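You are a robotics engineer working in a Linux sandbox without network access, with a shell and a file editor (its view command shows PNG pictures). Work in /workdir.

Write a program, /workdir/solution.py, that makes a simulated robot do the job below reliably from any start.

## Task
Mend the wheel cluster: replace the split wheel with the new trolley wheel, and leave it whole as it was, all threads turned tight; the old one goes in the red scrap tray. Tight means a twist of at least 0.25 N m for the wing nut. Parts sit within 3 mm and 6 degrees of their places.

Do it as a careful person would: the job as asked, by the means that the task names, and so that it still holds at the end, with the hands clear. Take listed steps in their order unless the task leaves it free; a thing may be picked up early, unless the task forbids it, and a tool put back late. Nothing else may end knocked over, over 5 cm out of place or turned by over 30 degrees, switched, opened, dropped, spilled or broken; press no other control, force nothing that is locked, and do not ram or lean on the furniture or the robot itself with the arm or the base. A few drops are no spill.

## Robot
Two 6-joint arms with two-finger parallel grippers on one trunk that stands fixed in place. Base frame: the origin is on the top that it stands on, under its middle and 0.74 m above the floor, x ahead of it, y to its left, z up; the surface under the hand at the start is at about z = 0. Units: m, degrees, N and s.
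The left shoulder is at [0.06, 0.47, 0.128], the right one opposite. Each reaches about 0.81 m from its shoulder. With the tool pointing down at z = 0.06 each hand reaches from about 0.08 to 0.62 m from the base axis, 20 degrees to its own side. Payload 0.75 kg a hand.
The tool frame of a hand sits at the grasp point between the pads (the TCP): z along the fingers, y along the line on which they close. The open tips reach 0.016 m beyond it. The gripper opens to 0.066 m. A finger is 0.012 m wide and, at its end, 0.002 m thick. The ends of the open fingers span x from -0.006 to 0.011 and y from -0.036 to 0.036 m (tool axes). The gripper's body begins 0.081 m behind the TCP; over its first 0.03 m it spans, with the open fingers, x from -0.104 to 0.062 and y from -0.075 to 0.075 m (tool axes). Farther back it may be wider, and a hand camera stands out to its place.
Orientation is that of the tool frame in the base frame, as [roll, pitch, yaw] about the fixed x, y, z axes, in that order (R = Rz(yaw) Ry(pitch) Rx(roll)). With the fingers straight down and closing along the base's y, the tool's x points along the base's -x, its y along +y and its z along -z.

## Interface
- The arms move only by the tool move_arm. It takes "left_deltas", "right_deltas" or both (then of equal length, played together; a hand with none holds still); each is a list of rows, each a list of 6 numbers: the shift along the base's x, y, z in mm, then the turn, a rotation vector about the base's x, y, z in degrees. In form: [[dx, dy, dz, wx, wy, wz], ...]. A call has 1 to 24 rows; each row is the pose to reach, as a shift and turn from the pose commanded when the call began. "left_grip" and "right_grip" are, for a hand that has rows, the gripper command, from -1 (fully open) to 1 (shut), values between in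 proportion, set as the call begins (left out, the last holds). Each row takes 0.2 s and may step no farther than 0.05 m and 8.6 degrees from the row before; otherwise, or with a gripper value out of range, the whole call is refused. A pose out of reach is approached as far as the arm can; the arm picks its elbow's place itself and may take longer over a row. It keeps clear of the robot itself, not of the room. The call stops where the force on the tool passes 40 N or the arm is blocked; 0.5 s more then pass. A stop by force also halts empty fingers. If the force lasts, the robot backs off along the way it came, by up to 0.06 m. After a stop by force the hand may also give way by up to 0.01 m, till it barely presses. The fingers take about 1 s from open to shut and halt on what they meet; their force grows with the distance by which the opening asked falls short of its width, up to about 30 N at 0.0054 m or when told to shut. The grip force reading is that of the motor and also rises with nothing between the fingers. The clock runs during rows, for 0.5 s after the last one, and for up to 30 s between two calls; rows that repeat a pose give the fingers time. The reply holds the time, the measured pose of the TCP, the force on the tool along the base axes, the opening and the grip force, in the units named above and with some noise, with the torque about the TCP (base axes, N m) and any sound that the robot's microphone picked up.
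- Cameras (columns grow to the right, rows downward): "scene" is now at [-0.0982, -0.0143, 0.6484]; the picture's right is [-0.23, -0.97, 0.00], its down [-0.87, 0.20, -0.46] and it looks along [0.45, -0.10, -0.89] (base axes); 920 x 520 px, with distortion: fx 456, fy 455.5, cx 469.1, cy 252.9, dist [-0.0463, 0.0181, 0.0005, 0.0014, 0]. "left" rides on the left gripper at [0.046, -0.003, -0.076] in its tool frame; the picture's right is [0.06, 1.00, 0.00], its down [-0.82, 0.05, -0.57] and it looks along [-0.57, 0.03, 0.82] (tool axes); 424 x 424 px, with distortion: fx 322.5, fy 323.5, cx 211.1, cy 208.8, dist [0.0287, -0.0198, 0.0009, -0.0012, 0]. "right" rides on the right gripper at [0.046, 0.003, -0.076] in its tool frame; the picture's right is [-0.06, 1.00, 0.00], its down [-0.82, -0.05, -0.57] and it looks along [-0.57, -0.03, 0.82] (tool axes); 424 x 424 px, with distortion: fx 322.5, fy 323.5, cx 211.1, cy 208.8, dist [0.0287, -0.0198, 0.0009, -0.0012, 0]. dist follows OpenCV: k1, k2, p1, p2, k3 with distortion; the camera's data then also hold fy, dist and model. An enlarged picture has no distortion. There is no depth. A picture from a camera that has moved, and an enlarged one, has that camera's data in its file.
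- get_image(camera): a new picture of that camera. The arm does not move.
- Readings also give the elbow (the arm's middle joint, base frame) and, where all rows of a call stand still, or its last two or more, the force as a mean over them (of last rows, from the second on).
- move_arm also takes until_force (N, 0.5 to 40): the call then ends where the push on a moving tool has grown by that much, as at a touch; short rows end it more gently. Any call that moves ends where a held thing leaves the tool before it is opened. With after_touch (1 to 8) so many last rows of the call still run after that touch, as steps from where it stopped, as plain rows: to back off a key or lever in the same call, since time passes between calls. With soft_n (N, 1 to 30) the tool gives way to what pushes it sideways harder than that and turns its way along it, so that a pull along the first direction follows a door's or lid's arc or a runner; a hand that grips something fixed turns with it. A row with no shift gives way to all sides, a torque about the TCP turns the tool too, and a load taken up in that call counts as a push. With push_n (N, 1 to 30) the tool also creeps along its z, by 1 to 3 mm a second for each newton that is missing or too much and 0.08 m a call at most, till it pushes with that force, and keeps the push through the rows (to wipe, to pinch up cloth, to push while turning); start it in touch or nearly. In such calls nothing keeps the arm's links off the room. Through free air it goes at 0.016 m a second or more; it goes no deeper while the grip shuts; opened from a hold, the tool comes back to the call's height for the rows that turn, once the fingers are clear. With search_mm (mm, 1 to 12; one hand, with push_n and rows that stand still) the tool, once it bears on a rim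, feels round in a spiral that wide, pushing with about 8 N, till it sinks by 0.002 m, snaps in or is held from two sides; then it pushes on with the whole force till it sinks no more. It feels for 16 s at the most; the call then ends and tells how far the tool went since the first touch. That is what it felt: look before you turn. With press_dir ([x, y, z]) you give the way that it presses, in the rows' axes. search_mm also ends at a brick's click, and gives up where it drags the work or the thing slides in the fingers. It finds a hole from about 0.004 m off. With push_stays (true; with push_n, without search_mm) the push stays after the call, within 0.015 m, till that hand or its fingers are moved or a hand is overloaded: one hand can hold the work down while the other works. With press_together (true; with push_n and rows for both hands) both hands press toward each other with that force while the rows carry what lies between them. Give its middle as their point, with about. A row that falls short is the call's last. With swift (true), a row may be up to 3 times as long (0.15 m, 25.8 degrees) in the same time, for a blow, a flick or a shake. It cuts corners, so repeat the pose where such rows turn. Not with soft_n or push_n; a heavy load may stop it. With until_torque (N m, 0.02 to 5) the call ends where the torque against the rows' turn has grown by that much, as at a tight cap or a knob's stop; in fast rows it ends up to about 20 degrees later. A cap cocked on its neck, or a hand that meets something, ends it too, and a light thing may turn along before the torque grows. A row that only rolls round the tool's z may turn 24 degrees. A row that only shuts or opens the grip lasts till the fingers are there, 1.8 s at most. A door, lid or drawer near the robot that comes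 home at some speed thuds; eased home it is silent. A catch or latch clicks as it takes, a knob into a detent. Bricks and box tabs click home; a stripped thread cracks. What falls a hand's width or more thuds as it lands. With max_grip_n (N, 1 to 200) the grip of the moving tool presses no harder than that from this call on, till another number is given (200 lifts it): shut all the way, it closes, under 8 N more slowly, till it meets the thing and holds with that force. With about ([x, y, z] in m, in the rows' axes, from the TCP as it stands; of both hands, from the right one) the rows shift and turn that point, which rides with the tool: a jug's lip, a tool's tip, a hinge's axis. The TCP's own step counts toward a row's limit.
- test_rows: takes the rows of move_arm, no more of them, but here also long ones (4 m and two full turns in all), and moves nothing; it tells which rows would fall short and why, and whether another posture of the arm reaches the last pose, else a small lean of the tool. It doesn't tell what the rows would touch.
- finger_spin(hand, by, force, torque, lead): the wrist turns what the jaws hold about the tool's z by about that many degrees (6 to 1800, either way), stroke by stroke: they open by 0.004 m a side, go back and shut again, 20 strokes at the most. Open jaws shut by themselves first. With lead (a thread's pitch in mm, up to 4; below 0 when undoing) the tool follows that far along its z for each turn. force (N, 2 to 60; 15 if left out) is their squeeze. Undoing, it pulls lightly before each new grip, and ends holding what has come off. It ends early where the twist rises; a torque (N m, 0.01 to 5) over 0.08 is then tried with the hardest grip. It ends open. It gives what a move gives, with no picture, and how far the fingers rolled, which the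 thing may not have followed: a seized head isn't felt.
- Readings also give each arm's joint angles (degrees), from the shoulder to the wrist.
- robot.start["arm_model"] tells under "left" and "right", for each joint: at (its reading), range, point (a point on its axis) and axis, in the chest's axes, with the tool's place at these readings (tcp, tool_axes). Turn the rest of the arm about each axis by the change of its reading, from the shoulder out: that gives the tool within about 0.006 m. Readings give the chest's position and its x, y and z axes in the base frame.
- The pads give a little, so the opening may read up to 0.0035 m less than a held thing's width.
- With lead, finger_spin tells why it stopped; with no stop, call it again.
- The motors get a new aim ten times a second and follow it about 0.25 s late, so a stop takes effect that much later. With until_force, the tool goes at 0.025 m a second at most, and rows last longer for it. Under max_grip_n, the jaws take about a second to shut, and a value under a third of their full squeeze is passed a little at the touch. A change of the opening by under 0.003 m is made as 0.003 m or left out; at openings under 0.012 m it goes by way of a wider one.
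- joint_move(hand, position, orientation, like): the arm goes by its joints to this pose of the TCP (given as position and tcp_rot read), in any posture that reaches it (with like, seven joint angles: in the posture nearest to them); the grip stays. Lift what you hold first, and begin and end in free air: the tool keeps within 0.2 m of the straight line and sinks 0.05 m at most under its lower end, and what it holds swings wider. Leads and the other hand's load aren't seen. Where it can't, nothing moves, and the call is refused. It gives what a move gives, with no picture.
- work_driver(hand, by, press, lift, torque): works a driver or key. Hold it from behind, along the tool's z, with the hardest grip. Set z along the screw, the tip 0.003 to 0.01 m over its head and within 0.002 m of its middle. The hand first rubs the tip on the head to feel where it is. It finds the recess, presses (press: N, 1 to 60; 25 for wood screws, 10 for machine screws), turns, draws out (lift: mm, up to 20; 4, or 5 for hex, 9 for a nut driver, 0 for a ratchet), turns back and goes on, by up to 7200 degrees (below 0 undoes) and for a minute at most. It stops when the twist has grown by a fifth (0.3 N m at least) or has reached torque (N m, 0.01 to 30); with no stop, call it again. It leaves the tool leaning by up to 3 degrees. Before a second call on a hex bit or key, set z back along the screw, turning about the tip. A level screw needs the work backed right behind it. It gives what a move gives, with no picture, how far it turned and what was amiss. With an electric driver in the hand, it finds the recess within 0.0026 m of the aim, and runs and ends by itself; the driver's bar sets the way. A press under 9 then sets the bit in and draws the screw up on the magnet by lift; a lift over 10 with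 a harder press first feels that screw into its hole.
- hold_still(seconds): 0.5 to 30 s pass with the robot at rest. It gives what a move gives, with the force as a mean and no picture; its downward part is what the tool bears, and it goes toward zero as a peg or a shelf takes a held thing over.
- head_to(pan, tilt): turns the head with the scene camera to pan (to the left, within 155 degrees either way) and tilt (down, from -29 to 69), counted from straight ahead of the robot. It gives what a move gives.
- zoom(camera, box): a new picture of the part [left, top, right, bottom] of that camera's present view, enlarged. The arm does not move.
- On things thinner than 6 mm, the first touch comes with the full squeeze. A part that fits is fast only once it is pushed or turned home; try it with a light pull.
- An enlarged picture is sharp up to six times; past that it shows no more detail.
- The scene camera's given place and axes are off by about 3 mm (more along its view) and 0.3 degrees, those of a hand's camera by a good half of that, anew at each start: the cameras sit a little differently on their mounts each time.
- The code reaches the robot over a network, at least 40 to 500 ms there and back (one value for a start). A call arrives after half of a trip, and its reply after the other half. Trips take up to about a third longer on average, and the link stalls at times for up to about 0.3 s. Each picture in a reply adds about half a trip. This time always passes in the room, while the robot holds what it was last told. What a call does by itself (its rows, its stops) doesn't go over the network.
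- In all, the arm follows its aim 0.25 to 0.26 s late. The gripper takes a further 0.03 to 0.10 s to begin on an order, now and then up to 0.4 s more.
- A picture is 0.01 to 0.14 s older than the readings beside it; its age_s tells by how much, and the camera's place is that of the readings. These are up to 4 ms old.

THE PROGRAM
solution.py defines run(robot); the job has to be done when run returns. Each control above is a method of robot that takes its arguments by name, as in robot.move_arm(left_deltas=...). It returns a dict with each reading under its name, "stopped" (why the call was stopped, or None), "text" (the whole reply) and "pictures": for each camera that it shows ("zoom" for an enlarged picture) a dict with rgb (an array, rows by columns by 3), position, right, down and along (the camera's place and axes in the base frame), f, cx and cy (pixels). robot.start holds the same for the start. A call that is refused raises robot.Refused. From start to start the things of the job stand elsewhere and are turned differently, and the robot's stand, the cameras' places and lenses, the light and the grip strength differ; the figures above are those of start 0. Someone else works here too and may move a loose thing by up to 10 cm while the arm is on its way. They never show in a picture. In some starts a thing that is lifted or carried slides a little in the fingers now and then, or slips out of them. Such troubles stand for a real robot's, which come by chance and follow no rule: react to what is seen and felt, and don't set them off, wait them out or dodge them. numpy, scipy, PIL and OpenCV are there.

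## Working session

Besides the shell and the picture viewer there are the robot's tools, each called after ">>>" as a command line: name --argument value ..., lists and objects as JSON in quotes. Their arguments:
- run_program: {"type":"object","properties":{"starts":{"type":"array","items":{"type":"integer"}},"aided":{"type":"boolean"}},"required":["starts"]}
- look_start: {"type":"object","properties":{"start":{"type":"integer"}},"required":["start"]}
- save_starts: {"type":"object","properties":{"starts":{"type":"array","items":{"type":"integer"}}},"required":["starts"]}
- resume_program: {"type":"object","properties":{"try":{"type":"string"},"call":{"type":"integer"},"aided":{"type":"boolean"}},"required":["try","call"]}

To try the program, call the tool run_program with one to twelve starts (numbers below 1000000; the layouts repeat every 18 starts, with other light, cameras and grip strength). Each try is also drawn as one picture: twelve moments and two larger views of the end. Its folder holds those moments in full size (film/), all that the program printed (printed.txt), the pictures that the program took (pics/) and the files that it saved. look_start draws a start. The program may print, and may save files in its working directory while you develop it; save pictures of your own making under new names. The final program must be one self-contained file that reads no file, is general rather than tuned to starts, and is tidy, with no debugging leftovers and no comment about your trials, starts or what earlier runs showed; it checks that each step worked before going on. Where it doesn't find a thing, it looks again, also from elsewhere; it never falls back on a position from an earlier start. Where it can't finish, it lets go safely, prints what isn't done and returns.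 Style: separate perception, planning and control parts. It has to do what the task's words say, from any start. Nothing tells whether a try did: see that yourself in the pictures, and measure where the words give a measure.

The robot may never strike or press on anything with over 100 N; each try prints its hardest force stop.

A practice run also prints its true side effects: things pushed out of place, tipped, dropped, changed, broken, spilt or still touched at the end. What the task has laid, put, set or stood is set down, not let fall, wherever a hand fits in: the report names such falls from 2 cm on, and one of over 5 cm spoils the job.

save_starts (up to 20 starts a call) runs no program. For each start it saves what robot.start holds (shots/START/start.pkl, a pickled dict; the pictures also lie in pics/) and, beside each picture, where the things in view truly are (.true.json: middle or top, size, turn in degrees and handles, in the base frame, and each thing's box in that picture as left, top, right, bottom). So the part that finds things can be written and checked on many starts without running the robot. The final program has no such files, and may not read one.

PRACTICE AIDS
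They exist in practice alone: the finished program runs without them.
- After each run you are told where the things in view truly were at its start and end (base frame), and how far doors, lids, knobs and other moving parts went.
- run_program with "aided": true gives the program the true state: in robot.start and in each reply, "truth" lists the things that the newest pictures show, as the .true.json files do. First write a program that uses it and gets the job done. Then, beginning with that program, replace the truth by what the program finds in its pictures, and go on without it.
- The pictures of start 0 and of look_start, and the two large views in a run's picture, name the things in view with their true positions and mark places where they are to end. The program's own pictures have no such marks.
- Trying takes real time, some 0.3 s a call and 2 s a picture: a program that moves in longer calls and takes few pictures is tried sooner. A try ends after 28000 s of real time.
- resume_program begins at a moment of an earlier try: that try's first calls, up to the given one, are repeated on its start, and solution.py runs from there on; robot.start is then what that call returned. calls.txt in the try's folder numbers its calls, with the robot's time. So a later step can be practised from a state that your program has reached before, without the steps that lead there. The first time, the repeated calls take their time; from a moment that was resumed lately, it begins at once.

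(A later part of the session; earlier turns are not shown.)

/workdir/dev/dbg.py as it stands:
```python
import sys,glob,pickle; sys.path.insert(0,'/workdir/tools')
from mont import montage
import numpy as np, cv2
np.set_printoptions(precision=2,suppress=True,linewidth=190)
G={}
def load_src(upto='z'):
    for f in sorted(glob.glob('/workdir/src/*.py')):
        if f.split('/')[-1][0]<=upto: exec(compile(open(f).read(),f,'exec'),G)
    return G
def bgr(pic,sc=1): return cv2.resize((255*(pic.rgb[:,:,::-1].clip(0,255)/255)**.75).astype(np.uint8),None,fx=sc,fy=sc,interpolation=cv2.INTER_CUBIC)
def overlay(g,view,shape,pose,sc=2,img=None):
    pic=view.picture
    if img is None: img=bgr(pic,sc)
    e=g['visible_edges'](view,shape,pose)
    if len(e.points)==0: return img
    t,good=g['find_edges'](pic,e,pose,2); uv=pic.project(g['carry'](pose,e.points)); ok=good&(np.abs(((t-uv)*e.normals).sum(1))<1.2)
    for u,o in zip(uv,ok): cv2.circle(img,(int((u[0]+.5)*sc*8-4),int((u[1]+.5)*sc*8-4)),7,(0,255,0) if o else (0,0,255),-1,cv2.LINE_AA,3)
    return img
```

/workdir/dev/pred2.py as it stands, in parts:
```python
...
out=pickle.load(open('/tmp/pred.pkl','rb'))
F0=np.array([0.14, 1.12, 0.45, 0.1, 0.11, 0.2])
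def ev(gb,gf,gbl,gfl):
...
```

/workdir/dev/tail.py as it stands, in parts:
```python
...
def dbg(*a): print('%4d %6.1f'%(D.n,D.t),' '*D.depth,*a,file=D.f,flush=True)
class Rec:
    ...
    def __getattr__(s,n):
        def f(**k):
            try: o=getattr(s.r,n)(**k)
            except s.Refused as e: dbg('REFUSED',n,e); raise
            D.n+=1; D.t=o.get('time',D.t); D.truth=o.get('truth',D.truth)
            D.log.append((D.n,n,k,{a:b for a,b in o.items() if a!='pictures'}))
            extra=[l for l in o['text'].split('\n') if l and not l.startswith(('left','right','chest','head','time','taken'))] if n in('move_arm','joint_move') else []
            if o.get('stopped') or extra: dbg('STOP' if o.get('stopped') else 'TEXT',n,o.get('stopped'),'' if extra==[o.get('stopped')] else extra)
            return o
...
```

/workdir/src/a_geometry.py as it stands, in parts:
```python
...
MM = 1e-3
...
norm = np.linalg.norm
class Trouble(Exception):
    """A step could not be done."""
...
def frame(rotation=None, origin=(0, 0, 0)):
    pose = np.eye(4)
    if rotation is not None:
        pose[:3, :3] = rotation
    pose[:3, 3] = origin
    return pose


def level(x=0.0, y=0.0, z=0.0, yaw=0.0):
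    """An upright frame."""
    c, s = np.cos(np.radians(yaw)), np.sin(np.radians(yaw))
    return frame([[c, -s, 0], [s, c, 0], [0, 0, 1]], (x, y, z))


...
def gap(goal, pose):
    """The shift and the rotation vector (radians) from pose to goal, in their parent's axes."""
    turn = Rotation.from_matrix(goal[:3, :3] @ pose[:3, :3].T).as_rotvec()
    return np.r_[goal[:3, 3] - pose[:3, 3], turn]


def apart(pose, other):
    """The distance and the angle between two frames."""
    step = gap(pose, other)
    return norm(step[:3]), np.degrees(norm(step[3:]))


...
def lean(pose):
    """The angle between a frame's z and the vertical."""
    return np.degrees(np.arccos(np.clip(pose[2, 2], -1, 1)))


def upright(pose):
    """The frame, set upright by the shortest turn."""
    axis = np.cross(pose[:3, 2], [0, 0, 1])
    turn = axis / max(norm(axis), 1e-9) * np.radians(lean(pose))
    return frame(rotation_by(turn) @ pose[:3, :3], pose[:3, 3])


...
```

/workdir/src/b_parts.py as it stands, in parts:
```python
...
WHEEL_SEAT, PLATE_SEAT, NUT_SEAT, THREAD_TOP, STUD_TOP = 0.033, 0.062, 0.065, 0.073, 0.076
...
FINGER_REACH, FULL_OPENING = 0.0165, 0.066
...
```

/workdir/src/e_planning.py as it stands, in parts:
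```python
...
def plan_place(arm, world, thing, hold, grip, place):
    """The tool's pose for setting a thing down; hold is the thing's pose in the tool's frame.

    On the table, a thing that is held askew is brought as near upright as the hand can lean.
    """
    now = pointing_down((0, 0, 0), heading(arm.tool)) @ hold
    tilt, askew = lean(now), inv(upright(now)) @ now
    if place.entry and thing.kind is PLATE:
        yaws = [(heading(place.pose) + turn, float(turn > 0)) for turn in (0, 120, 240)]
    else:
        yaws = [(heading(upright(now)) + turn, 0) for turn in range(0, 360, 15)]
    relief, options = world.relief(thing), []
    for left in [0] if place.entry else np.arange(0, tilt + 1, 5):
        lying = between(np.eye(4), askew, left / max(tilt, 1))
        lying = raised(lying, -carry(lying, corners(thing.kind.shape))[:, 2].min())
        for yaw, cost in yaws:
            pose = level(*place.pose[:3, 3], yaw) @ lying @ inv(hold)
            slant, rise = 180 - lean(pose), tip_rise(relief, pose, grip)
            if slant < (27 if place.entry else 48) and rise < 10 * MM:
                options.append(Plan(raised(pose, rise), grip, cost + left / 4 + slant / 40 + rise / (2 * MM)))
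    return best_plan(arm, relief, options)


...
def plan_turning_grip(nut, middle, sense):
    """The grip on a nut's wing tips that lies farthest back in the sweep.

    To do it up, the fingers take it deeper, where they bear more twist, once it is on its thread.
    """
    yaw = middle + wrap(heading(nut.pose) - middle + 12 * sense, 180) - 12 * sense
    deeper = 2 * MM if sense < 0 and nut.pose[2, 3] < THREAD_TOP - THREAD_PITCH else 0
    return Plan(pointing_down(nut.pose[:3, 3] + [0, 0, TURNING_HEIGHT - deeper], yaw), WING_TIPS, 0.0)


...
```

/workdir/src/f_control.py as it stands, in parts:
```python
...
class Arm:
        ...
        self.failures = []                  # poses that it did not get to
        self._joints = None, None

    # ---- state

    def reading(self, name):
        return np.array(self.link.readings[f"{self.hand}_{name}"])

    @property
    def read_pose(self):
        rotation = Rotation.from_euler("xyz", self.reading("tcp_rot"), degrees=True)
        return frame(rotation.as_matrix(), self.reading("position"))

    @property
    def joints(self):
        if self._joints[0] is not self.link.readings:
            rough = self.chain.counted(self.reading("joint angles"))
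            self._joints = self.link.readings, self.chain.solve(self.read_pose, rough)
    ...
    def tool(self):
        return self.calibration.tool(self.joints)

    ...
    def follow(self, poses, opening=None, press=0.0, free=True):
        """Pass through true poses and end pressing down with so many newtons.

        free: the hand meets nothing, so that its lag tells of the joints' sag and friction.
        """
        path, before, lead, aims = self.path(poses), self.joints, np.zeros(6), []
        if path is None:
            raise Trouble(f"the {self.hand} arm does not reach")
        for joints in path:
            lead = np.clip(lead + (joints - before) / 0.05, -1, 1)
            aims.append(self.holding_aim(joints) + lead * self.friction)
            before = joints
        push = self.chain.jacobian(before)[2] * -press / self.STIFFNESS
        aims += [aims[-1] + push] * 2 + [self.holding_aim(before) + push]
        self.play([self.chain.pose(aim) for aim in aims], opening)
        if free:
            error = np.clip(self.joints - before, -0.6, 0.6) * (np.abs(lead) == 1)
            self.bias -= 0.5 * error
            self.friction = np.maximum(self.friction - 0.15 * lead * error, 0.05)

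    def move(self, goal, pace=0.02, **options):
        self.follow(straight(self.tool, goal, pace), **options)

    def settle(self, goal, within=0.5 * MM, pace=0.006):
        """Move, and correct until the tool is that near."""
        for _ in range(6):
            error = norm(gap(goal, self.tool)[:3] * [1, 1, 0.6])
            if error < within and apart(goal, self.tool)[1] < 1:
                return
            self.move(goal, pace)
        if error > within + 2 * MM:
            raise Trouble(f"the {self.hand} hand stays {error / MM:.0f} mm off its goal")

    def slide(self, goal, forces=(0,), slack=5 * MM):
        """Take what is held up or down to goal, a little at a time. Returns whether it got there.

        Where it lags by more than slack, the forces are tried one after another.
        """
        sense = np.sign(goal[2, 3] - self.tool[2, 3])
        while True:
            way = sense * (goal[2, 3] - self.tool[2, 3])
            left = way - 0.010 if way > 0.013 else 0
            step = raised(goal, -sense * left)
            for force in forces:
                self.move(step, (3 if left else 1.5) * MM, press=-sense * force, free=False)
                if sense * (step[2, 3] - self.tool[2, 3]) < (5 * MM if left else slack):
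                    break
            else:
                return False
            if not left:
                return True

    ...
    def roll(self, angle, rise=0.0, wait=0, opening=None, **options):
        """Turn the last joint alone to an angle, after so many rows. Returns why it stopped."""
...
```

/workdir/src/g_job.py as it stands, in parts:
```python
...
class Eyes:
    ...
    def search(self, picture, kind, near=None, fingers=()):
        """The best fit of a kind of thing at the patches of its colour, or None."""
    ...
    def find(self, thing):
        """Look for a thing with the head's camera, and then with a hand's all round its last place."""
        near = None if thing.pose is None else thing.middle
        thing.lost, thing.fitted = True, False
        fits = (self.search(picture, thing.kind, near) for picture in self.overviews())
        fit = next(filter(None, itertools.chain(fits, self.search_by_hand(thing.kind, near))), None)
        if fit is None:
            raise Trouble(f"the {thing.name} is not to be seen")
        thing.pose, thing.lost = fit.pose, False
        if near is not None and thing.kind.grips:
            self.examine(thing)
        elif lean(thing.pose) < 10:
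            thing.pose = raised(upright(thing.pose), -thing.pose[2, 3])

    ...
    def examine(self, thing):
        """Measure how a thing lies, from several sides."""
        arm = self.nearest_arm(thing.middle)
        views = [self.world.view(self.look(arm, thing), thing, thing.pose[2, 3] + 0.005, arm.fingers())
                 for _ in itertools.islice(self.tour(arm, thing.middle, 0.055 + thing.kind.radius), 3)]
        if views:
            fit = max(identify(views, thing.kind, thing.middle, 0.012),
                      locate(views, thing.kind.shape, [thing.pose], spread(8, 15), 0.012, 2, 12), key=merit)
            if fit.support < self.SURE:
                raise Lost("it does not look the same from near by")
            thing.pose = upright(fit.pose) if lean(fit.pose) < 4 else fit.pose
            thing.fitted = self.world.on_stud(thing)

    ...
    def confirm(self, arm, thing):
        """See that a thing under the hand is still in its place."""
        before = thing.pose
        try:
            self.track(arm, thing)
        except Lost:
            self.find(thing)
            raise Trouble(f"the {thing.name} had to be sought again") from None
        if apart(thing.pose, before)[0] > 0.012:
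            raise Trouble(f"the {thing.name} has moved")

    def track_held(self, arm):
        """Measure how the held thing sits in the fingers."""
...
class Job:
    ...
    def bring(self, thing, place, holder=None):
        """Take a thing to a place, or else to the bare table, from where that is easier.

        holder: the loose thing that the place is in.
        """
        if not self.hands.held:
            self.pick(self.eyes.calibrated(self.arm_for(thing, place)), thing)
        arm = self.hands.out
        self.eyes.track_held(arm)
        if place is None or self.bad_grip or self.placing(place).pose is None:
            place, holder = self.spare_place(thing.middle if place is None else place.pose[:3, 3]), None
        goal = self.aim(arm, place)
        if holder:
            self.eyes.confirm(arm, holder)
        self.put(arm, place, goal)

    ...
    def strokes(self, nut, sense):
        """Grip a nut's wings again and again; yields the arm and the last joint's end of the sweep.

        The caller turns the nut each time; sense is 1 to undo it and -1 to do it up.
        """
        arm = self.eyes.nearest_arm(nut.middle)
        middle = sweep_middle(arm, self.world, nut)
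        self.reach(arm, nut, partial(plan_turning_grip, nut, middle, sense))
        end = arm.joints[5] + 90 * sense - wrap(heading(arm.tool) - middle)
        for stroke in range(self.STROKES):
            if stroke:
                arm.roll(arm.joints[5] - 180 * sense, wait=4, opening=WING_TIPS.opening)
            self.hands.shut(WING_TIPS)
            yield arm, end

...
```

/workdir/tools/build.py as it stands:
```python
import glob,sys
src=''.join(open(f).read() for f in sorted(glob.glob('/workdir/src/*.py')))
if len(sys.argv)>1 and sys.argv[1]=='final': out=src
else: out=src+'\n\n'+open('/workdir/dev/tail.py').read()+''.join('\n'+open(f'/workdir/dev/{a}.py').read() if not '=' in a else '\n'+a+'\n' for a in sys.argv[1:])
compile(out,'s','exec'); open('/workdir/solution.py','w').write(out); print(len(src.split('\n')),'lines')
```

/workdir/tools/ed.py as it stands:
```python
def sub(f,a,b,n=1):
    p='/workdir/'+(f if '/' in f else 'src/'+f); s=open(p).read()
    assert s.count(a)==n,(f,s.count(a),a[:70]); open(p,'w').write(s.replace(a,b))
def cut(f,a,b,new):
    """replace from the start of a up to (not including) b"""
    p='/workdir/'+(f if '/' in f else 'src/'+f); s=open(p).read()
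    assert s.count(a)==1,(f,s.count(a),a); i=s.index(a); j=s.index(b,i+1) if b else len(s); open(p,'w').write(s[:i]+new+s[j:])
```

```bash
cd /workdir; cat tools/ed.py; python3 - <<'E'
exec(open('/workdir/tools/ed.py').read())
sub('f_control','''np.array([0.14, 1.12, 0.45, 0.1, 0.11, 0.2])''','''np.array([0.11, 1.06, 0.42, 0.05, 0.15, 0.11])       # degrees of lead''')
sub('f_control','''            self.bias -= 0.5 * error
            self.friction = np.maximum(self.friction - 0.15 * lead * error, 0.05)
''','''            self.bias -= 0.3 * error
            self.friction = np.maximum(self.friction - 0.18 * lead * error, 0.03)
''')
cut('f_control','''    def settle(self''','''    def slide(self''','''    def settle(self, goal, within=0.5 * MM):
        """Move, and correct until the tool is that near; with each try, a little more is let pass."""
        for slack in np.linspace(1, 2, 11):
            error = gap(goal, self.tool)
            if max(norm(error[:2]), abs(error[2]) - 0.3 * MM) < slack * within and apart(goal, self.tool)[1] < 1:
                return
            self.move(goal, 0.006)
        if apart(goal, self.tool)[0] > 2 * within + MM:
            raise Trouble(f"the {self.hand} hand does not settle at its goal")

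''')
sub('e_planning','deeper = 2 * MM if','deeper = 1.3 * MM if')
sub('g_job','''        The caller turns the nut each time; sense is 1 to undo it and -1 to do it up.
''','''        The caller turns the nut each time; sense is 1 to undo it and -1 to do it up. The strokes
        end where the open fingertips would have to swing back close over the plate.
''')
sub('g_job','''            if stroke:
                arm.roll(''','''            if stroke and arm.tool[2, 3] - FINGER_REACH < NUT_SEAT + 3.2 * MM:
                return
            if stroke:
                arm.roll(''')
sub('g_job','''        if holder:
            self.eyes.confirm(arm, holder)
''','''        if holder:
            goal = frame(origin=self.eyes.confirm(arm, holder)) @ goal
''')
sub('g_job','''        """See that a thing under the hand is still in its place."""''','''        """See that a thing under the hand is still in its place. Returns by how much it is off."""''')
sub('g_job','''            raise Trouble(f"the {thing.name} has moved")
''','''            raise Trouble(f"the {thing.name} has moved")
        return (thing.pose - before)[:3, 3]
''')
sub('g_job','''apart(thing.pose, before)[0] > 0.012:''','''apart(thing.pose, before)[0] > 0.015:''')
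sub('c_world','''    @property
    def solids(self):''','''    def seen_at(self, pose):
        """Take a fitted pose: of those that look alike, the one that is turned least from the last."""
        period = self.kind.period
        if self.pose is not None and period:
            alike = [pose @ level(yaw=turn) for turn in range(0, 360, period)]
            pose = min(alike, key=lambda other: apart(other, self.pose)[1])
        self.pose, self.lost = upright(pose) if lean(pose) < 4 else pose, False

    @property
    def solids(self):''')
sub('g_job','''        thing.pose, thing.lost = fit.pose, False
''','''        thing.seen_at(fit.pose)
''')
sub('g_job','''            thing.pose = upright(fit.pose) if lean(fit.pose) < 4 else fit.pose
            thing.fitted''','''            thing.seen_at(fit.pose)
            thing.fitted''')
sub('g_job','''        thing.pose = upright(fit.pose) if lean(fit.pose) < 4 else fit.pose
''','''        thing.seen_at(fit.pose)
''')
sub('e_planning','float(turn > 0)) for turn in (0, 120, 240)','3.0 * (turn > 0)) for turn in (0, 120, 240)')
E
python3 tools/build.py
grep -h -E "turn .* M |== tighten" runs/020_start{16,1}/dbg.txt | awk '/==/{printf "\n"; next} {if ($14>0.17) printf "%s:%s ",$12,$14}' | grep . | cut -c1-200
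```

```text
def sub(f,a,b,n=1):
    p='/workdir/'+(f if '/' in f else 'src/'+f); s=open(p).read()
    assert s.count(a)==n,(f,s.count(a),a[:70]); open(p,'w').write(s.replace(a,b))
def cut(f,a,b,new):
    """replace from the start of a up to (not including) b"""
    p='/workdir/'+(f if '/' in f else 'src/'+f); s=open(p).read()
    assert s.count(a)==1,(f,s.count(a),a); i=s.index(a); j=s.index(b,i+1) if b else len(s); open(p,'w').write(s[:i]+new+s[j:])
1834 lines
73.8:0.30 67.9:0.43 65.6:0.43 63.1:0.50 61.3:0.56 
-44.8:0.27 -52.1:0.34 -56.6:0.47 -58.3:0.52 -60.2:0.52 
-63.9:0.39 -66.5:0.45 -68.4:0.50 -70.1:0.54 
75.5:0.22 67.2:0.38 64.3:0.43 62.5:0.43 60.9:0.53 59.4:0.49 
60.7:0.24 52.9:0.40 50.5:0.43 48.8:0.46 47.3:0.54 
52.3:0.22 43.6:0.40 41.2:0.47 39.4:0.55 Traceback (most recent call last):
  File "<stdin>", line 2, in <module>
  File "<string>", line 2, in sub
FileNotFoundError: [Errno 2] No such file or directory: '/workdir/src/f_control'
```

```bash
cd /workdir; sed -i "s#'src/'+f)#'src/'+f.removesuffix('.py')+'.py')#" tools/ed.py; python3 - <<'E'
exec(open('/workdir/tools/ed.py').read())
sub('f_control','''np.array([0.14, 1.12, 0.45, 0.1, 0.11, 0.2])''','''np.array([0.11, 1.06, 0.42, 0.05, 0.15, 0.11])       # degrees of lead''')
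sub('f_control','''            self.bias -= 0.5 * error
            self.friction = np.maximum(self.friction - 0.15 * lead * error, 0.05)
''','''            self.bias -= 0.3 * error
            self.friction = np.maximum(self.friction - 0.18 * lead * error, 0.03)
''')
cut('f_control','''    def settle(self''','''    def slide(self''','''    def settle(self, goal, within=0.5 * MM):
        """Move, and correct until the tool is that near; with each try, a little more is let pass."""
        for slack in np.linspace(1, 2, 11):
            error = gap(goal, self.tool)
            if max(norm(error[:2]), abs(error[2]) - 0.3 * MM) < slack * within and apart(goal, self.tool)[1] < 1:
                return
            self.move(goal, 0.006)
        if apart(goal, self.tool)[0] > 2 * within + MM:
            raise Trouble(f"the {self.hand} hand does not settle at its goal")

''')
sub('e_planning','deeper = 2 * MM if','deeper = 1.3 * MM if')
sub('g_job','''        The caller turns the nut each time; sense is 1 to undo it and -1 to do it up.
''','''        The caller turns the nut each time; sense is 1 to undo it and -1 to do it up. The strokes
        end where the open fingertips would have to swing back close over the plate.
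''')
sub('g_job','''            if stroke:
                arm.roll(''','''            if stroke and arm.tool[2, 3] - FINGER_REACH < NUT_SEAT + 3.2 * MM:
                return
            if stroke:
                arm.roll(''')
sub('g_job','''        if holder:
            self.eyes.confirm(arm, holder)
''','''        if holder:
            goal = frame(origin=self.eyes.confirm(arm, holder)) @ goal
''')
sub('g_job','''        """See that a thing under the hand is still in its place."""''','''        """See that a thing under the hand is still in its place. Returns by how much it is off."""''')
sub('g_job','''            raise Trouble(f"the {thing.name} has moved")
''','''            raise Trouble(f"the {thing.name} has moved")
        return (thing.pose - before)[:3, 3]
''')
sub('g_job','''apart(thing.pose, before)[0] > 0.012:''','''apart(thing.pose, before)[0] > 0.015:''')
sub('c_world','''    @property
    def solids(self):''','''    def seen_at(self, pose):
        """Take a fitted pose: of those that look alike, the one that is turned least from the last."""
        period = self.kind.period
        if self.pose is not None and period:
            alike = [pose @ level(yaw=turn) for turn in range(0, 360, period)]
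            pose = min(alike, key=lambda other: apart(other, self.pose)[1])
        self.pose, self.lost = upright(pose) if lean(pose) < 4 else pose, False

    @property
    def solids(self):''')
sub('g_job','''        thing.pose, thing.lost = fit.pose, False
''','''        thing.seen_at(fit.pose)
''')
sub('g_job','''            thing.pose = upright(fit.pose) if lean(fit.pose) < 4 else fit.pose
            thing.fitted''','''            thing.seen_at(fit.pose)
            thing.fitted''')
sub('g_job','''        thing.pose = upright(fit.pose) if lean(fit.pose) < 4 else fit.pose
''','''        thing.seen_at(fit.pose)
''')
sub('e_planning','float(turn > 0)) for turn in (0, 120, 240)','3.0 * (turn > 0)) for turn in (0, 120, 240)')
E
sed -i "s/(('left','right','chest','head','time','taken'))/(('left','right','chest','head','time','taken','stops so'))/" dev/tail.py
python3 tools/build.py
```

```text
1846 lines
```

>>> run_program --starts '[198,200,201,203,205,207,209,210,211,212,213,215]' --aided true

```text
start 198: the program ran to its end; ended at 1701 s after 806 calls; force stops 0; side effects: none; picture: runs/021_start198/film.png
truly, at the start (base frame, m): trolley wheel middle [0.27, 0.013, 0.047], turned -90.0 degrees; trolley wheel middle [0.27, 0.117, 0.047], turned -90.0 degrees; trolley wheel middle [0.184, -0.106, 0.014], turned 33.0 degrees; star plate middle [0.225, 0.065, 0.073], turned -90.0 degrees; wing nut middle [0.27, 0.013, 0.075], turned -90.0 degrees; wing nut middle [0.27, 0.117, 0.075], turned -90.0 degrees; wing nut middle [0.18, 0.065, 0.075], turned -90.0 degrees; split wheel middle [0.18, 0.065, 0.047], turned -90.0 degrees; red scrap tray top [0.181, -0.294, 0.004], turned -98.0 degrees; wheel cluster leaflet middle [0.459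, -0.04, 0.133], turned -99.0 degrees; scrap tray middle [0.181, -0.294, 0.015], turned -98.0 degrees
truly, at the end (base frame, m): trolley wheel middle [0.27, 0.013, 0.047], turned -90.0 degrees; trolley wheel middle [0.27, 0.117, 0.047], turned -90.0 degrees; trolley wheel middle [0.18, 0.065, 0.047], turned 47.0 degrees; star plate middle [0.225, 0.066, 0.072], turned -90.0 degrees; wing nut middle [0.27, 0.013, 0.075], turned -101.0 degrees; wing nut middle [0.27, 0.117, 0.075], turned -74.0 degrees; wing nut middle [0.18, 0.065, 0.075], turned -103.0 degrees; split wheel middle [0.183, -0.294, 0.018], turned -105.0 degrees; red scrap tray top [0.181, -0.294, 0.004], turned -98.0 degrees; scrap tray middle [0.181, -0.294, 0.015], turned -98.0 degrees
Done: find the parts.
Done: take off wing nut 1.
Done: take off wing nut 2.
Done: take off wing nut 3.
Done: take off the star plate.
Done: put the split wheel in the scrap tray.
Done: fit the new wheel.
Done: put the star plate back.
Done: tighten wing nut 1.
Done: tighten wing nut 2.
Done: tighten wing nut 3.

start 200: the program ran to its end; ended at 1548 s after 773 calls; force stops 0; side effects: none; picture: runs/021_start200/film.png
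truly, at the start (base frame, m): trolley wheel middle [0.27, 0.013, 0.047], turned -90.0 degrees; trolley wheel middle [0.27, 0.117, 0.047], turned -90.0 degrees; trolley wheel middle [0.095, -0.04, 0.014], turned -9.0 degrees; star plate middle [0.225, 0.065, 0.073], turned -90.0 degrees; wing nut middle [0.27, 0.013, 0.075], turned -90.0 degrees; wing nut middle [0.27, 0.117, 0.075], turned -90.0 degrees; wing nut middle [0.18, 0.065, 0.075], turned -90.0 degrees; split wheel middle [0.18, 0.065, 0.047], turned -90.0 degrees; red scrap tray top [0.253, -0.275, 0.004], turned 47.0 degrees; wheel cluster leaflet middle [0.471, 0.016, 0.133], turned -86.0 degrees; scrap tray middle [0.253, -0.275, 0.015], turned 47.0 degrees
truly, at the end (base frame, m): trolley wheel middle [0.27, 0.013, 0.047], turned -90.0 degrees; trolley wheel middle [0.27, 0.117, 0.047], turned -90.0 degrees; trolley wheel middle [0.18, 0.065, 0.047], turned 6.0 degrees; star plate middle [0.225, 0.066, 0.072], turned -90.0 degrees; wing nut middle [0.27, 0.013, 0.075], turned 180.0 degrees; wing nut middle [0.27, 0.117, 0.075], turned 75.0 degrees; wing nut middle [0.18, 0.065, 0.075], turned -118.0 degrees; split wheel middle [0.255, -0.275, 0.018], turned -120.0 degrees; red scrap tray top [0.253, -0.275, 0.004], turned 47.0 degrees; scrap tray middle [0.253, -0.275, 0.015], turned 47.0 degrees
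Done: find the parts.
Done: take off wing nut 1.
Done: take off wing nut 2.
Done: take off wing nut 3.
Done: take off the star plate.
Done: put the split wheel in the scrap tray.
Done: fit the new wheel.
Done: put the star plate back.
Done: tighten wing nut 1.
Done: tighten wing nut 2.
Done: tighten wing nut 3.

start 201: the program ran to its end; ended at 1438 s after 731 calls; force stops 0; side effects: none; picture: runs/021_start201/film.png
truly, at the start (base frame, m): trolley wheel middle [0.27, 0.013, 0.047], turned -90.0 degrees; trolley wheel middle [0.27, 0.117, 0.047], turned -90.0 degrees; trolley wheel middle [0.153, -0.103, 0.014], turned 59.0 degrees; star plate middle [0.225, 0.065, 0.073], turned -90.0 degrees; wing nut middle [0.27, 0.013, 0.075], turned -90.0 degrees; wing nut middle [0.27, 0.117, 0.075], turned -90.0 degrees; wing nut middle [0.18, 0.065, 0.075], turned -90.0 degrees; split wheel middle [0.18, 0.065, 0.047], turned -90.0 degrees; red scrap tray top [0.314, -0.264, 0.004], turned -107.0 degrees; wheel cluster leaflet middle [0.461, 0.19, 0.133], turned -75.0 degrees; scrap tray middle [0.314, -0.264, 0.015], turned -107.0 degrees
truly, at the end (base frame, m): trolley wheel middle [0.27, 0.013, 0.047], turned -90.0 degrees; trolley wheel middle [0.27, 0.117, 0.047], turned -90.0 degrees; trolley wheel middle [0.18, 0.065, 0.047], turned 60.0 degrees; star plate middle [0.225, 0.066, 0.072], turned -90.0 degrees; wing nut middle [0.27, 0.013, 0.075], turned -122.0 degrees; wing nut middle [0.27, 0.117, 0.075], turned -90.0 degrees; wing nut middle [0.18, 0.065, 0.075], turned -99.0 degrees; split wheel middle [0.315, -0.265, 0.018], turned -120.0 degrees; red scrap tray top [0.314, -0.264, 0.004], turned -107.0 degrees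; scrap tray middle [0.314, -0.264, 0.015], turned -107.0 degrees; wheel cluster leaflet middle [0.461, 0.19, 0.133], turned -75.0 degrees
Done: find the parts.
Done: take off wing nut 1.
Done: take off wing nut 2.
Done: take off wing nut 3.
Done: take off the star plate.
Done: put the split wheel in the scrap tray.
Done: fit the new wheel.
Done: put the star plate back.
Done: tighten wing nut 1.
Done: tighten wing nut 2.
Done: tighten wing nut 3.

start 203: the program ran to its end; ended at 1469 s after 756 calls; force stops 0; side effects: none; picture: runs/021_start203/film.png
truly, at the start (base frame, m): trolley wheel middle [0.27, 0.013, 0.047], turned -90.0 degrees; trolley wheel middle [0.27, 0.117, 0.047], turned -90.0 degrees; trolley wheel middle [0.294, -0.148, 0.014], turned 174.0 degrees; star plate middle [0.225, 0.065, 0.073], turned -90.0 degrees; wing nut middle [0.27, 0.013, 0.075], turned -90.0 degrees; wing nut middle [0.27, 0.117, 0.075], turned -90.0 degrees; wing nut middle [0.18, 0.065, 0.075], turned -90.0 degrees; split wheel middle [0.18, 0.065, 0.047], turned -90.0 degrees; red scrap tray top [0.239, -0.31, 0.004], turned -115.0 degrees; wheel cluster leaflet middle [0.5, 0.01, 0.133], turned -94.0 degrees; scrap tray middle [0.239, -0.31, 0.015], turned -115.0 degrees
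truly, at the end (base frame, m): trolley wheel middle [0.27, 0.013, 0.047], turned -90.0 degrees; trolley wheel middle [0.27, 0.117, 0.047], turned -90.0 degrees; trolley wheel middle [0.18, 0.065, 0.047], turned -166.0 degrees; star plate middle [0.226, 0.065, 0.072], turned -90.0 degrees; wing nut middle [0.27, 0.013, 0.075], turned -125.0 degrees; wing nut middle [0.27, 0.117, 0.075], turned 63.0 degrees; wing nut middle [0.18, 0.065, 0.075], turned -125.0 degrees; split wheel middle [0.239, -0.31, 0.018], turned -119.0 degrees; red scrap tray top [0.24, -0.309, 0.004], turned -115.0 degrees; scrap tray middle [0.24, -0.309, 0.015], turned -115.0 degrees
Done: find the parts.
Done: take off wing nut 1.
Done: take off wing nut 2.
Done: take off wing nut 3.
Done: take off the star plate.
Done: put the split wheel in the scrap tray.
Done: fit the new wheel.
Done: put the star plate back.
Done: tighten wing nut 1.
Done: tighten wing nut 2.
Done: tighten wing nut 3.

start 205: the program ran to its end; ended at 1280 s after 655 calls; force stops 0; side effects: none; picture: runs/021_start205/film.png
truly, at the start (base frame, m): trolley wheel middle [0.27, 0.013, 0.047], turned -90.0 degrees; trolley wheel middle [0.27, 0.117, 0.047], turned -90.0 degrees; trolley wheel middle [0.151, -0.101, 0.014], turned -89.0 degrees; star plate middle [0.225, 0.065, 0.073], turned -90.0 degrees; wing nut middle [0.27, 0.013, 0.075], turned -90.0 degrees; wing nut middle [0.27, 0.117, 0.075], turned -90.0 degrees; wing nut middle [0.18, 0.065, 0.075], turned -90.0 degrees; split wheel middle [0.18, 0.065, 0.047], turned -90.0 degrees; red scrap tray top [0.184, -0.282, 0.004], turned -99.0 degrees; wheel cluster leaflet middle [0.499, -0.035, 0.133], turned -109.0 degrees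; scrap tray middle [0.184, -0.282, 0.015], turned -99.0 degrees
truly, at the end (base frame, m): trolley wheel middle [0.27, 0.013, 0.047], turned -90.0 degrees; trolley wheel middle [0.27, 0.117, 0.047], turned -90.0 degrees; trolley wheel middle [0.18, 0.065, 0.047], turned -89.0 degrees; star plate middle [0.225, 0.065, 0.072], turned -89.0 degrees; wing nut middle [0.27, 0.013, 0.075], turned 59.0 degrees; wing nut middle [0.27, 0.117, 0.075], turned -88.0 degrees; wing nut middle [0.18, 0.065, 0.075], turned -103.0 degrees; split wheel middle [0.185, -0.283, 0.018], turned -105.0 degrees; red scrap tray top [0.184, -0.282, 0.004], turned -99.0 degrees; scrap tray middle [0.184, -0.282, 0.015], turned -99.0 degrees; small parcel middle [0.255, 0.83, 0.027], turned -93.0 degrees
Done: find the parts.
Done: take off wing nut 1.
Done: take off wing nut 2.
Done: take off wing nut 3.
Done: take off the star plate.
Done: put the split wheel in the scrap tray.
Done: fit the new wheel.
Done: put the star plate back.
Done: tighten wing nut 1.
Done: tighten wing nut 2.
Done: tighten wing nut 3.

start 207: the program ran to its end; ended at 1528 s after 832 calls; force stops 0; side effects: none; picture: runs/021_start207/film.png
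truly, at the start (base frame, m): trolley wheel middle [0.27, 0.013, 0.047], turned -90.0 degrees; trolley wheel middle [0.27, 0.117, 0.047], turned -90.0 degrees; trolley wheel middle [0.296, -0.1, 0.014], turned 124.0 degrees; star plate middle [0.225, 0.065, 0.073], turned -90.0 degrees; wing nut middle [0.27, 0.013, 0.075], turned -90.0 degrees; wing nut middle [0.27, 0.117, 0.075], turned -90.0 degrees; wing nut middle [0.18, 0.065, 0.075], turned -90.0 degrees; split wheel middle [0.18, 0.065, 0.047], turned -90.0 degrees; red scrap tray top [0.146, -0.235, 0.004], turned -116.0 degrees; scrap tray middle [0.146, -0.235, 0.015], turned -116.0 degrees; wheel cluster leaflet middle [0.581, -0.043, 0.133], turned -91.0 degrees
truly, at the end (base frame, m): trolley wheel middle [0.27, 0.013, 0.047], turned -90.0 degrees; trolley wheel middle [0.27, 0.117, 0.047], turned -90.0 degrees; trolley wheel middle [0.18, 0.065, 0.047], turned 138.0 degrees; star plate middle [0.225, 0.066, 0.072], turned -90.0 degrees; wing nut middle [0.27, 0.013, 0.075], turned -85.0 degrees; wing nut middle [0.27, 0.117, 0.075], turned -89.0 degrees; wing nut middle [0.18, 0.065, 0.075], turned -122.0 degrees; split wheel middle [0.147, -0.237, 0.018], turned -90.0 degrees; red scrap tray top [0.147, -0.235, 0.004], turned -116.0 degrees; scrap tray middle [0.147, -0.235, 0.015], turned -116.0 degrees; small parcel middle [0.255, 0.83, 0.027], turned -93.0 degrees
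Done: find the parts.
Done: take off wing nut 1.
Done: take off wing nut 2.
Done: take off wing nut 3.
Done: take off the star plate.
Done: put the split wheel in the scrap tray.
  new wheel: it is not where it was
Done: fit the new wheel.
Done: put the star plate back.
Done: tighten wing nut 1.
Done: tighten wing nut 2.
Done: tighten wing nut 3.

start 209: the program ran to its end; ended at 1609 s after 716 calls; force stops 0; side effects: none; picture: runs/021_start209/film.png
truly, at the start (base frame, m): trolley wheel middle [0.32, -0.037, 0.047], turned -90.0 degrees; trolley wheel middle [0.32, 0.067, 0.047], turned -90.0 degrees; trolley wheel middle [0.113, -0.187, 0.014], turned 38.0 degrees; star plate middle [0.275, 0.015, 0.073], turned -90.0 degrees; wing nut middle [0.32, -0.037, 0.075], turned -90.0 degrees; wing nut middle [0.32, 0.067, 0.075], turned -90.0 degrees; wing nut middle [0.23, 0.015, 0.075], turned -90.0 degrees; split wheel middle [0.23, 0.015, 0.047], turned -90.0 degrees; red scrap tray top [0.321, -0.35, 0.004], turned -101.0 degrees; scrap tray middle [0.321, -0.35, 0.015], turned -101.0 degrees; wheel cluster leaflet middle [0.533, -0.01, 0.133], turned -101.0 degrees
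truly, at the end (base frame, m): trolley wheel middle [0.32, -0.037, 0.047], turned -90.0 degrees; trolley wheel middle [0.32, 0.067, 0.047], turned -90.0 degrees; trolley wheel middle [0.23, 0.015, 0.047], turned 23.0 degrees; star plate middle [0.275, 0.014, 0.072], turned -90.0 degrees; wing nut middle [0.32, -0.037, 0.075], turned 35.0 degrees; wing nut middle [0.32, 0.067, 0.075], turned -103.0 degrees; wing nut middle [0.23, 0.015, 0.075], turned 77.0 degrees; split wheel middle [0.321, -0.351, 0.018], turned -135.0 degrees; red scrap tray top [0.321, -0.35, 0.004], turned -101.0 degrees; scrap tray middle [0.321, -0.35, 0.015], turned -101.0 degrees; small parcel middle [0.305, 0.78, 0.027], turned -93.0 degrees; small parcel middle [0.155, 0.78, 0.016], turned 88.0 degrees
Done: find the parts.
Done: take off wing nut 1.
Done: take off wing nut 2.
Done: take off wing nut 3.
Done: take off the star plate.
Done: put the split wheel in the scrap tray.
Done: fit the new wheel.
Done: put the star plate back.
Done: tighten wing nut 1.
Done: tighten wing nut 2.
Done: tighten wing nut 3.

start 210: the program ran to its end; ended at 1515 s after 754 calls; force stops 0; side effects: none; picture: runs/021_start210/film.png
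truly, at the start (base frame, m): trolley wheel middle [0.27, 0.013, 0.047], turned -90.0 degrees; trolley wheel middle [0.27, 0.117, 0.047], turned -90.0 degrees; trolley wheel middle [0.29, -0.137, 0.014], turned 135.0 degrees; star plate middle [0.225, 0.065, 0.073], turned -90.0 degrees; wing nut middle [0.27, 0.013, 0.075], turned -90.0 degrees; wing nut middle [0.27, 0.117, 0.075], turned -90.0 degrees; wing nut middle [0.18, 0.065, 0.075], turned -90.0 degrees; split wheel middle [0.18, 0.065, 0.047], turned -90.0 degrees; red scrap tray top [0.222, -0.267, 0.004], turned -91.0 degrees; wheel cluster leaflet middle [0.526, 0.094, 0.133], turned -101.0 degrees; scrap tray middle [0.222, -0.267, 0.015], turned -91.0 degrees
truly, at the end (base frame, m): trolley wheel middle [0.27, 0.013, 0.047], turned -90.0 degrees; trolley wheel middle [0.27, 0.117, 0.047], turned -90.0 degrees; trolley wheel middle [0.18, 0.064, 0.047], turned 150.0 degrees; star plate middle [0.225, 0.065, 0.072], turned -90.0 degrees; wing nut middle [0.27, 0.013, 0.075], turned -90.0 degrees; wing nut middle [0.27, 0.117, 0.075], turned -84.0 degrees; wing nut middle [0.18, 0.065, 0.075], turned -102.0 degrees; split wheel middle [0.221, -0.267, 0.018], turned -120.0 degrees; red scrap tray top [0.222, -0.267, 0.004], turned -91.0 degrees; scrap tray middle [0.222, -0.267, 0.015], turned -91.0 degrees
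Done: find the parts.
Done: take off wing nut 1.
Done: take off wing nut 2.
Done: take off wing nut 3.
Done: take off the star plate.
Done: put the split wheel in the scrap tray.
Done: fit the new wheel.
Done: put the star plate back.
Done: tighten wing nut 1.
Done: tighten wing nut 2.
Done: tighten wing nut 3.

start 211: the program ran to its end; ended at 1457 s after 708 calls; force stops 0; side effects: none; picture: runs/021_start211/film.png
truly, at the start (base frame, m): trolley wheel middle [0.27, 0.013, 0.047], turned -90.0 degrees; trolley wheel middle [0.27, 0.117, 0.047], turned -90.0 degrees; trolley wheel middle [0.259, -0.093, 0.014], turned -40.0 degrees; star plate middle [0.225, 0.065, 0.073], turned -90.0 degrees; wing nut middle [0.27, 0.013, 0.075], turned -90.0 degrees; wing nut middle [0.27, 0.117, 0.075], turned -90.0 degrees; wing nut middle [0.18, 0.065, 0.075], turned -90.0 degrees; split wheel middle [0.18, 0.065, 0.047], turned -90.0 degrees; red scrap tray top [0.272, -0.301, 0.004], turned -96.0 degrees; wheel cluster leaflet middle [0.499, 0.005, 0.133], turned -93.0 degrees; scrap tray middle [0.272, -0.301, 0.015], turned -96.0 degrees
truly, at the end (base frame, m): trolley wheel middle [0.27, 0.013, 0.047], turned -90.0 degrees; trolley wheel middle [0.27, 0.117, 0.047], turned -90.0 degrees; trolley wheel middle [0.18, 0.065, 0.047], turned -27.0 degrees; star plate middle [0.225, 0.066, 0.072], turned -90.0 degrees; wing nut middle [0.27, 0.013, 0.075], turned -104.0 degrees; wing nut middle [0.27, 0.117, 0.075], turned 44.0 degrees; wing nut middle [0.18, 0.065, 0.075], turned -117.0 degrees; split wheel middle [0.273, -0.301, 0.018], turned -135.0 degrees; red scrap tray top [0.272, -0.3, 0.004], turned -96.0 degrees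; scrap tray middle [0.272, -0.3, 0.015], turned -96.0 degrees
Done: find the parts.
Done: take off wing nut 1.
Done: take off wing nut 2.
Done: take off wing nut 3.
Done: take off the star plate.
Done: put the split wheel in the scrap tray.
Done: fit the new wheel.
Done: put the star plate back.
Done: tighten wing nut 1.
Done: tighten wing nut 2.
Done: tighten wing nut 3.

start 212: the program ran to its end; ended at 1602 s after 764 calls; force stops 0; side effects: none; picture: runs/021_start212/film.png
truly, at the start (base frame, m): trolley wheel middle [0.27, 0.013, 0.047], turned -90.0 degrees; trolley wheel middle [0.27, 0.117, 0.047], turned -90.0 degrees; trolley wheel middle [0.236, -0.088, 0.014], turned 131.0 degrees; star plate middle [0.225, 0.065, 0.073], turned -90.0 degrees; wing nut middle [0.27, 0.013, 0.075], turned -90.0 degrees; wing nut middle [0.27, 0.117, 0.075], turned -90.0 degrees; wing nut middle [0.18, 0.065, 0.075], turned -90.0 degrees; split wheel middle [0.18, 0.065, 0.047], turned -90.0 degrees; red scrap tray top [0.084, -0.197, 0.004], turned 47.0 degrees; wheel cluster leaflet middle [0.518, 0.091, 0.133], turned -75.0 degrees; scrap tray middle [0.084, -0.197, 0.015], turned 47.0 degrees
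truly, at the end (base frame, m): trolley wheel middle [0.27, 0.013, 0.047], turned -90.0 degrees; trolley wheel middle [0.27, 0.117, 0.047], turned -90.0 degrees; trolley wheel middle [0.18, 0.065, 0.047], turned 148.0 degrees; star plate middle [0.226, 0.065, 0.072], turned -90.0 degrees; wing nut middle [0.27, 0.013, 0.075], turned -103.0 degrees; wing nut middle [0.27, 0.117, 0.075], turned -109.0 degrees; wing nut middle [0.18, 0.065, 0.075], turned -102.0 degrees; split wheel middle [0.083, -0.197, 0.018], turned -75.0 degrees; red scrap tray top [0.084, -0.196, 0.004], turned 47.0 degrees; scrap tray middle [0.084, -0.196, 0.015], turned 47.0 degrees
Done: find the parts.
Done: take off wing nut 1.
Done: take off wing nut 2.
Done: take off wing nut 3.
  star plate: something lies in its way
Done: take off the star plate.
Done: put the split wheel in the scrap tray.
Done: fit the new wheel.
Done: put the star plate back.
Done: tighten wing nut 1.
  wing nut 2: it is not where it was
Done: tighten wing nut 2.
Done: tighten wing nut 3.

start 213: the program ran to its end; ended at 1587 s after 841 calls; force stops 1, the hardest at 40 N; side effects: none; picture: runs/021_start213/film.png
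truly, at the start (base frame, m): trolley wheel middle [0.13, -0.013, 0.047], turned 90.0 degrees; trolley wheel middle [0.13, -0.117, 0.047], turned 90.0 degrees; trolley wheel middle [0.336, 0.055, 0.014], turned -160.0 degrees; star plate middle [0.175, -0.065, 0.073], turned 90.0 degrees; wing nut middle [0.13, -0.013, 0.075], turned 90.0 degrees; wing nut middle [0.13, -0.117, 0.075], turned 90.0 degrees; wing nut middle [0.22, -0.065, 0.075], turned 90.0 degrees; split wheel middle [0.22, -0.065, 0.047], turned 90.0 degrees; red scrap tray top [0.184, 0.208, 0.004], turned 28.0 degrees; scrap tray middle [0.184, 0.208, 0.015], turned 28.0 degrees
truly, at the end (base frame, m): trolley wheel middle [0.13, -0.013, 0.047], turned 90.0 degrees; trolley wheel middle [0.13, -0.117, 0.047], turned 90.0 degrees; trolley wheel middle [0.22, -0.065, 0.047], turned -175.0 degrees; star plate middle [0.176, -0.065, 0.072], turned 90.0 degrees; wing nut middle [0.13, -0.013, 0.075], turned 165.0 degrees; wing nut middle [0.13, -0.117, 0.075], turned -132.0 degrees; wing nut middle [0.22, -0.065, 0.075], turned 49.0 degrees; split wheel middle [0.185, 0.207, 0.018], turned 105.0 degrees; red scrap tray top [0.184, 0.208, 0.004], turned 28.0 degrees; scrap tray middle [0.184, 0.208, 0.015], turned 28.0 degrees
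Done: find the parts.
Done: take off wing nut 1.
Done: take off wing nut 2.
Done: take off wing nut 3.
Done: take off the star plate.
Done: put the split wheel in the scrap tray.
Done: fit the new wheel.
Done: put the star plate back.
  wing nut 1: stopped in row 8 (right hand): the force on the tool passed its limit at 40 N (the readings are from after the stop); the commanded pose is now the measured one
Done: tighten wing nut 1.
Done: tighten wing nut 2.
Done: tighten wing nut 3.

start 215: the program ran to its end; ended at 1595 s after 761 calls; force stops 0; side effects: none; picture: runs/021_start215/film.png
truly, at the start (base frame, m): trolley wheel middle [0.32, -0.037, 0.047], turned -90.0 degrees; trolley wheel middle [0.32, 0.067, 0.047], turned -90.0 degrees; trolley wheel middle [0.138, -0.109, 0.014], turned 126.0 degrees; star plate middle [0.275, 0.015, 0.073], turned -90.0 degrees; wing nut middle [0.32, -0.037, 0.075], turned -90.0 degrees; wing nut middle [0.32, 0.067, 0.075], turned -90.0 degrees; wing nut middle [0.23, 0.015, 0.075], turned -90.0 degrees; split wheel middle [0.23, 0.015, 0.047], turned -90.0 degrees; red scrap tray top [0.299, -0.332, 0.004], turned -85.0 degrees; scrap tray middle [0.299, -0.332, 0.015], turned -85.0 degrees; wheel cluster leaflet middle [0.574, 0.14, 0.133], turned -92.0 degrees
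truly, at the end (base frame, m): trolley wheel middle [0.32, -0.037, 0.047], turned -90.0 degrees; trolley wheel middle [0.32, 0.067, 0.047], turned -90.0 degrees; trolley wheel middle [0.23, 0.014, 0.047], turned 111.0 degrees; star plate middle [0.275, 0.015, 0.072], turned -90.0 degrees; wing nut middle [0.32, -0.037, 0.075], turned 20.0 degrees; wing nut middle [0.32, 0.067, 0.075], turned -103.0 degrees; wing nut middle [0.23, 0.015, 0.075], turned -142.0 degrees; split wheel middle [0.297, -0.333, 0.018], turned -135.0 degrees; red scrap tray top [0.299, -0.332, 0.004], turned -85.0 degrees; scrap tray middle [0.299, -0.332, 0.015], turned -85.0 degrees; small parcel middle [0.305, 0.78, 0.027], turned -93.0 degrees; small parcel middle [0.155, 0.78, 0.016], turned 88.0 degrees
Done: find the parts.
Done: take off wing nut 1.
Done: take off wing nut 2.
Done: take off wing nut 3.
Done: take off the star plate.
Done: put the split wheel in the scrap tray.
Done: fit the new wheel.
Done: put the star plate back.
Done: tighten wing nut 1.
Done: tighten wing nut 2.
  wing nut 3: the right hand does not settle at its goal
Done: tighten wing nut 3.
```

```bash
cd /workdir; mkdir -p bak; cp -r src bak/src_021; grep -B9 -A3 "something lies" runs/021_start212/dbg.txt | cut -c1-170; grep -B5 -A1 "STOP" runs/021_start213/dbg.txt | cut -c1-170;  grep -B4 "does not settle" runs/021_start215/dbg.txt | cut -c1-170
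```

```text
 280  625.4   slide (247.1 70.6 103.6 h-120.0 l0.2)  -> True [ 0.1 -0.6  3.5] F [ 1.4 -2.8 -1.8]
 281  625.4  cluster 0.90 93 [-0.5 -0.6  0.2] [0.09, -0.03, -0.27]
 281  625.4  locate 0.98 204 (245.9 69.7 77.3 h0.4 l1.2)
 281  625.4  track_held left -> hold (2.9 0.1 22.5 h-120.1 l0.5) (245.9 69.7 77.3 h0.4 l1.2)truth-est [-0.5 -0.5  0.2] yaw -90.0 tilt 1
 282  644.0  travel left (250.9 283.0 22.5 h-104.7 l0.5) -> (250.5 281.7 65.4 h-104.6 l0.4)
 283  644.0  locate 0.94 215 (249.6 278.9 42.8 h15.6 l0.6)
 283  644.0  track_held left -> hold (2.8 0.1 22.7 h-120.2 l0.6) (249.6 278.9 42.8 h15.6 l0.6)truth-est [ 1.5 -1.8  0.6] yaw -75.0 tilt 0
 283  644.0  put left (250.0 280.0 0.0 h0.0 l0.0) (250.7 282.9 22.6 h-104.6 l0.6)
 287  653.8   slide (250.7 282.9 22.6 h-104.6 l0.6) -> False [-1.5  0.8 -7.5] F [-0.8  5.7 28.3]
 287  653.8   !! put left (250.0 280.0 0.0 h0.0 l0.0) (250.7 282.9 22.6 h-104.6 l0.6) Trouble something lies in its way
 287  653.8  == take off the star plate
 288  653.8  locate 0.95 222 (250.8 278.5 7.7 h12.9 l6.5)
 288  653.8  track_held left -> hold (3.5 0.8 22.5 h-117.9 l6.4) (250.8 278.5 7.7 h12.9 l6.5)truth-est [ 1.6 -2.1  0.5] yaw -77.0 tilt 7
 383  815.5   settle (217.0 -62.8 97.9 h-12.6 l2.2) 0.0 -> [-0.7  0.3  0.7]
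 384  815.5   cluster 0.88 387 [-0.  -0.4  0.4] [-0.08, 0.03, 0.0]
 384  815.5   locate 0.99 68 (219.9 -62.9 78.9 h-12.6 l0.2)
 384  815.5   track_held right -> hold (2.4 0.3 18.0 h-0.0 l2.2) (219.9 -62.9 78.9 h-12.6 l0.2)truth-est [0.4 1.  0.1] yaw -103.0 tilt 1
 389  823.0   settle (217.1 -62.7 98.0 h-12.6 l2.2) 0.0 -> [0.2 0.  0.3]
 390  825.2   STOP move_arm stopped in row 8 (right hand): the force on the tool passed its limit at 40 N (the readings are from after the stop); the commanded pose is no
 390  825.2   !! slide (217.1 -62.7 91.0 h-12.6 l2.2)  0.0 Trouble stopped in row 8 (right hand): the force on the tool passed its limit at 40 N (the readings are from af
 640 1365.0   settle (321.8 -39.3 98.7 h151.0 l1.0) 0.0 -> [-0.2  0.1  0.1]
 641 1365.0   cluster 0.96 252 [-0.  -0.1 -0.3] [0.02, -0.08, 0.09]
 641 1365.0   locate 0.97 64 (319.2 -38.0 79.9 h150.7 l0.3)
 641 1365.0   track_held right -> hold (3.4 -0.2 18.9 h0.2 l0.9) (319.2 -38.0 79.9 h150.7 l0.3)truth-est [-0.4  0.1  0.1] yaw 61.0 tilt 1
 652 1382.4   !! settle (321.7 -39.3 98.9 h150.9 l0.9) 0.0 Trouble the right hand does not settle at its goal
```

```bash
cd /workdir; cat > dev/ramp.py <<'E'
import re,sys,glob,numpy as np
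for f in sorted(glob.glob(f'/workdir/runs/{sys.argv[1]}*/dbg.txt')):
    seq={}; 
    for l in open(f):
        m=re.search(r'turn \w+ wing nut (\d) .* M ([-\d.]+) open ([\d.]+) z ([\d.]+) .*yaw ([-\d.]+)',l)
        if m: seq.setdefault(m[1],[]).append((float(m[2]),float(m[5]),float(m[3]),float(m[4])))
    out=[]
    for k,s in seq.items():
        s=np.array(s); y=np.unwrap(s[-9:,1],period=180); M=s[-9:,0]; k=M>0.17
        k[:np.where(~k)[0].max()+1 if (~k).any() else 0]=False
        p=np.polyfit(y[-1]-y[k],M[k],1) if k.sum()>1 else [0,0]
        out.append('M%.2f n%d sl%.3f o%.1f z%.1f'%(p[1],k.sum(),p[0],s[-1,2],s[-1,3]))
    print(f.split('/')[3],' | '.join(out))
E
python3 dev/ramp.py 021
```

```text
021_start198 M0.52 n6 sl0.017 o35.0 z83.6 | M0.52 n6 sl0.019 o34.7 z83.5 | M0.53 n6 sl0.019 o34.7 z82.3
021_start200 M0.52 n5 sl0.020 o34.7 z83.4 | M0.53 n4 sl0.028 o34.5 z82.8 | M0.54 n9 sl0.028 o35.0 z84.5
021_start201 M0.51 n4 sl0.022 o35.0 z83.7 | M0.54 n6 sl0.017 o34.7 z83.9 | M0.60 n9 sl0.025 o34.7 z83.3
021_start203 M0.55 n4 sl0.029 o34.8 z84.0 | M0.54 n6 sl0.020 o34.8 z83.7 | M0.55 n5 sl0.022 o35.0 z83.4
021_start205 M0.53 n5 sl0.020 o35.0 z83.8 | M0.53 n5 sl0.023 o35.0 z83.9 | M0.62 n9 sl0.032 o34.7 z83.0
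021_start207 M0.53 n7 sl0.017 o34.9 z83.5 | M0.51 n5 sl0.019 o34.9 z83.7 | M0.55 n5 sl0.025 o34.9 z82.5
021_start209 M0.55 n5 sl0.026 o34.7 z83.3 | M0.51 n4 sl0.020 o35.0 z83.6 | M0.53 n4 sl0.027 o35.0 z84.1
021_start210 M0.52 n5 sl0.021 o35.2 z84.1 | M0.51 n6 sl0.017 o34.8 z83.9 | M0.58 n9 sl0.028 o34.8 z83.5
021_start211 M0.54 n5 sl0.021 o35.0 z84.3 | M0.51 n4 sl0.019 o34.4 z83.7 | M0.53 n9 sl0.030 o35.0 z83.9
021_start212 M0.53 n5 sl0.020 o34.8 z84.0 | M0.53 n7 sl0.017 o34.8 z84.0 | M0.52 n6 sl0.017 o34.6 z83.2
021_start213 M0.51 n5 sl0.022 o34.7 z84.2 | M0.53 n4 sl0.026 o34.3 z81.8 | M0.55 n6 sl0.021 o34.7 z84.5
021_start215 M0.54 n6 sl0.022 o34.8 z83.5 | M0.52 n5 sl0.021 o34.8 z83.7 | M0.52 n4 sl0.023 o34.8 z83.3
```

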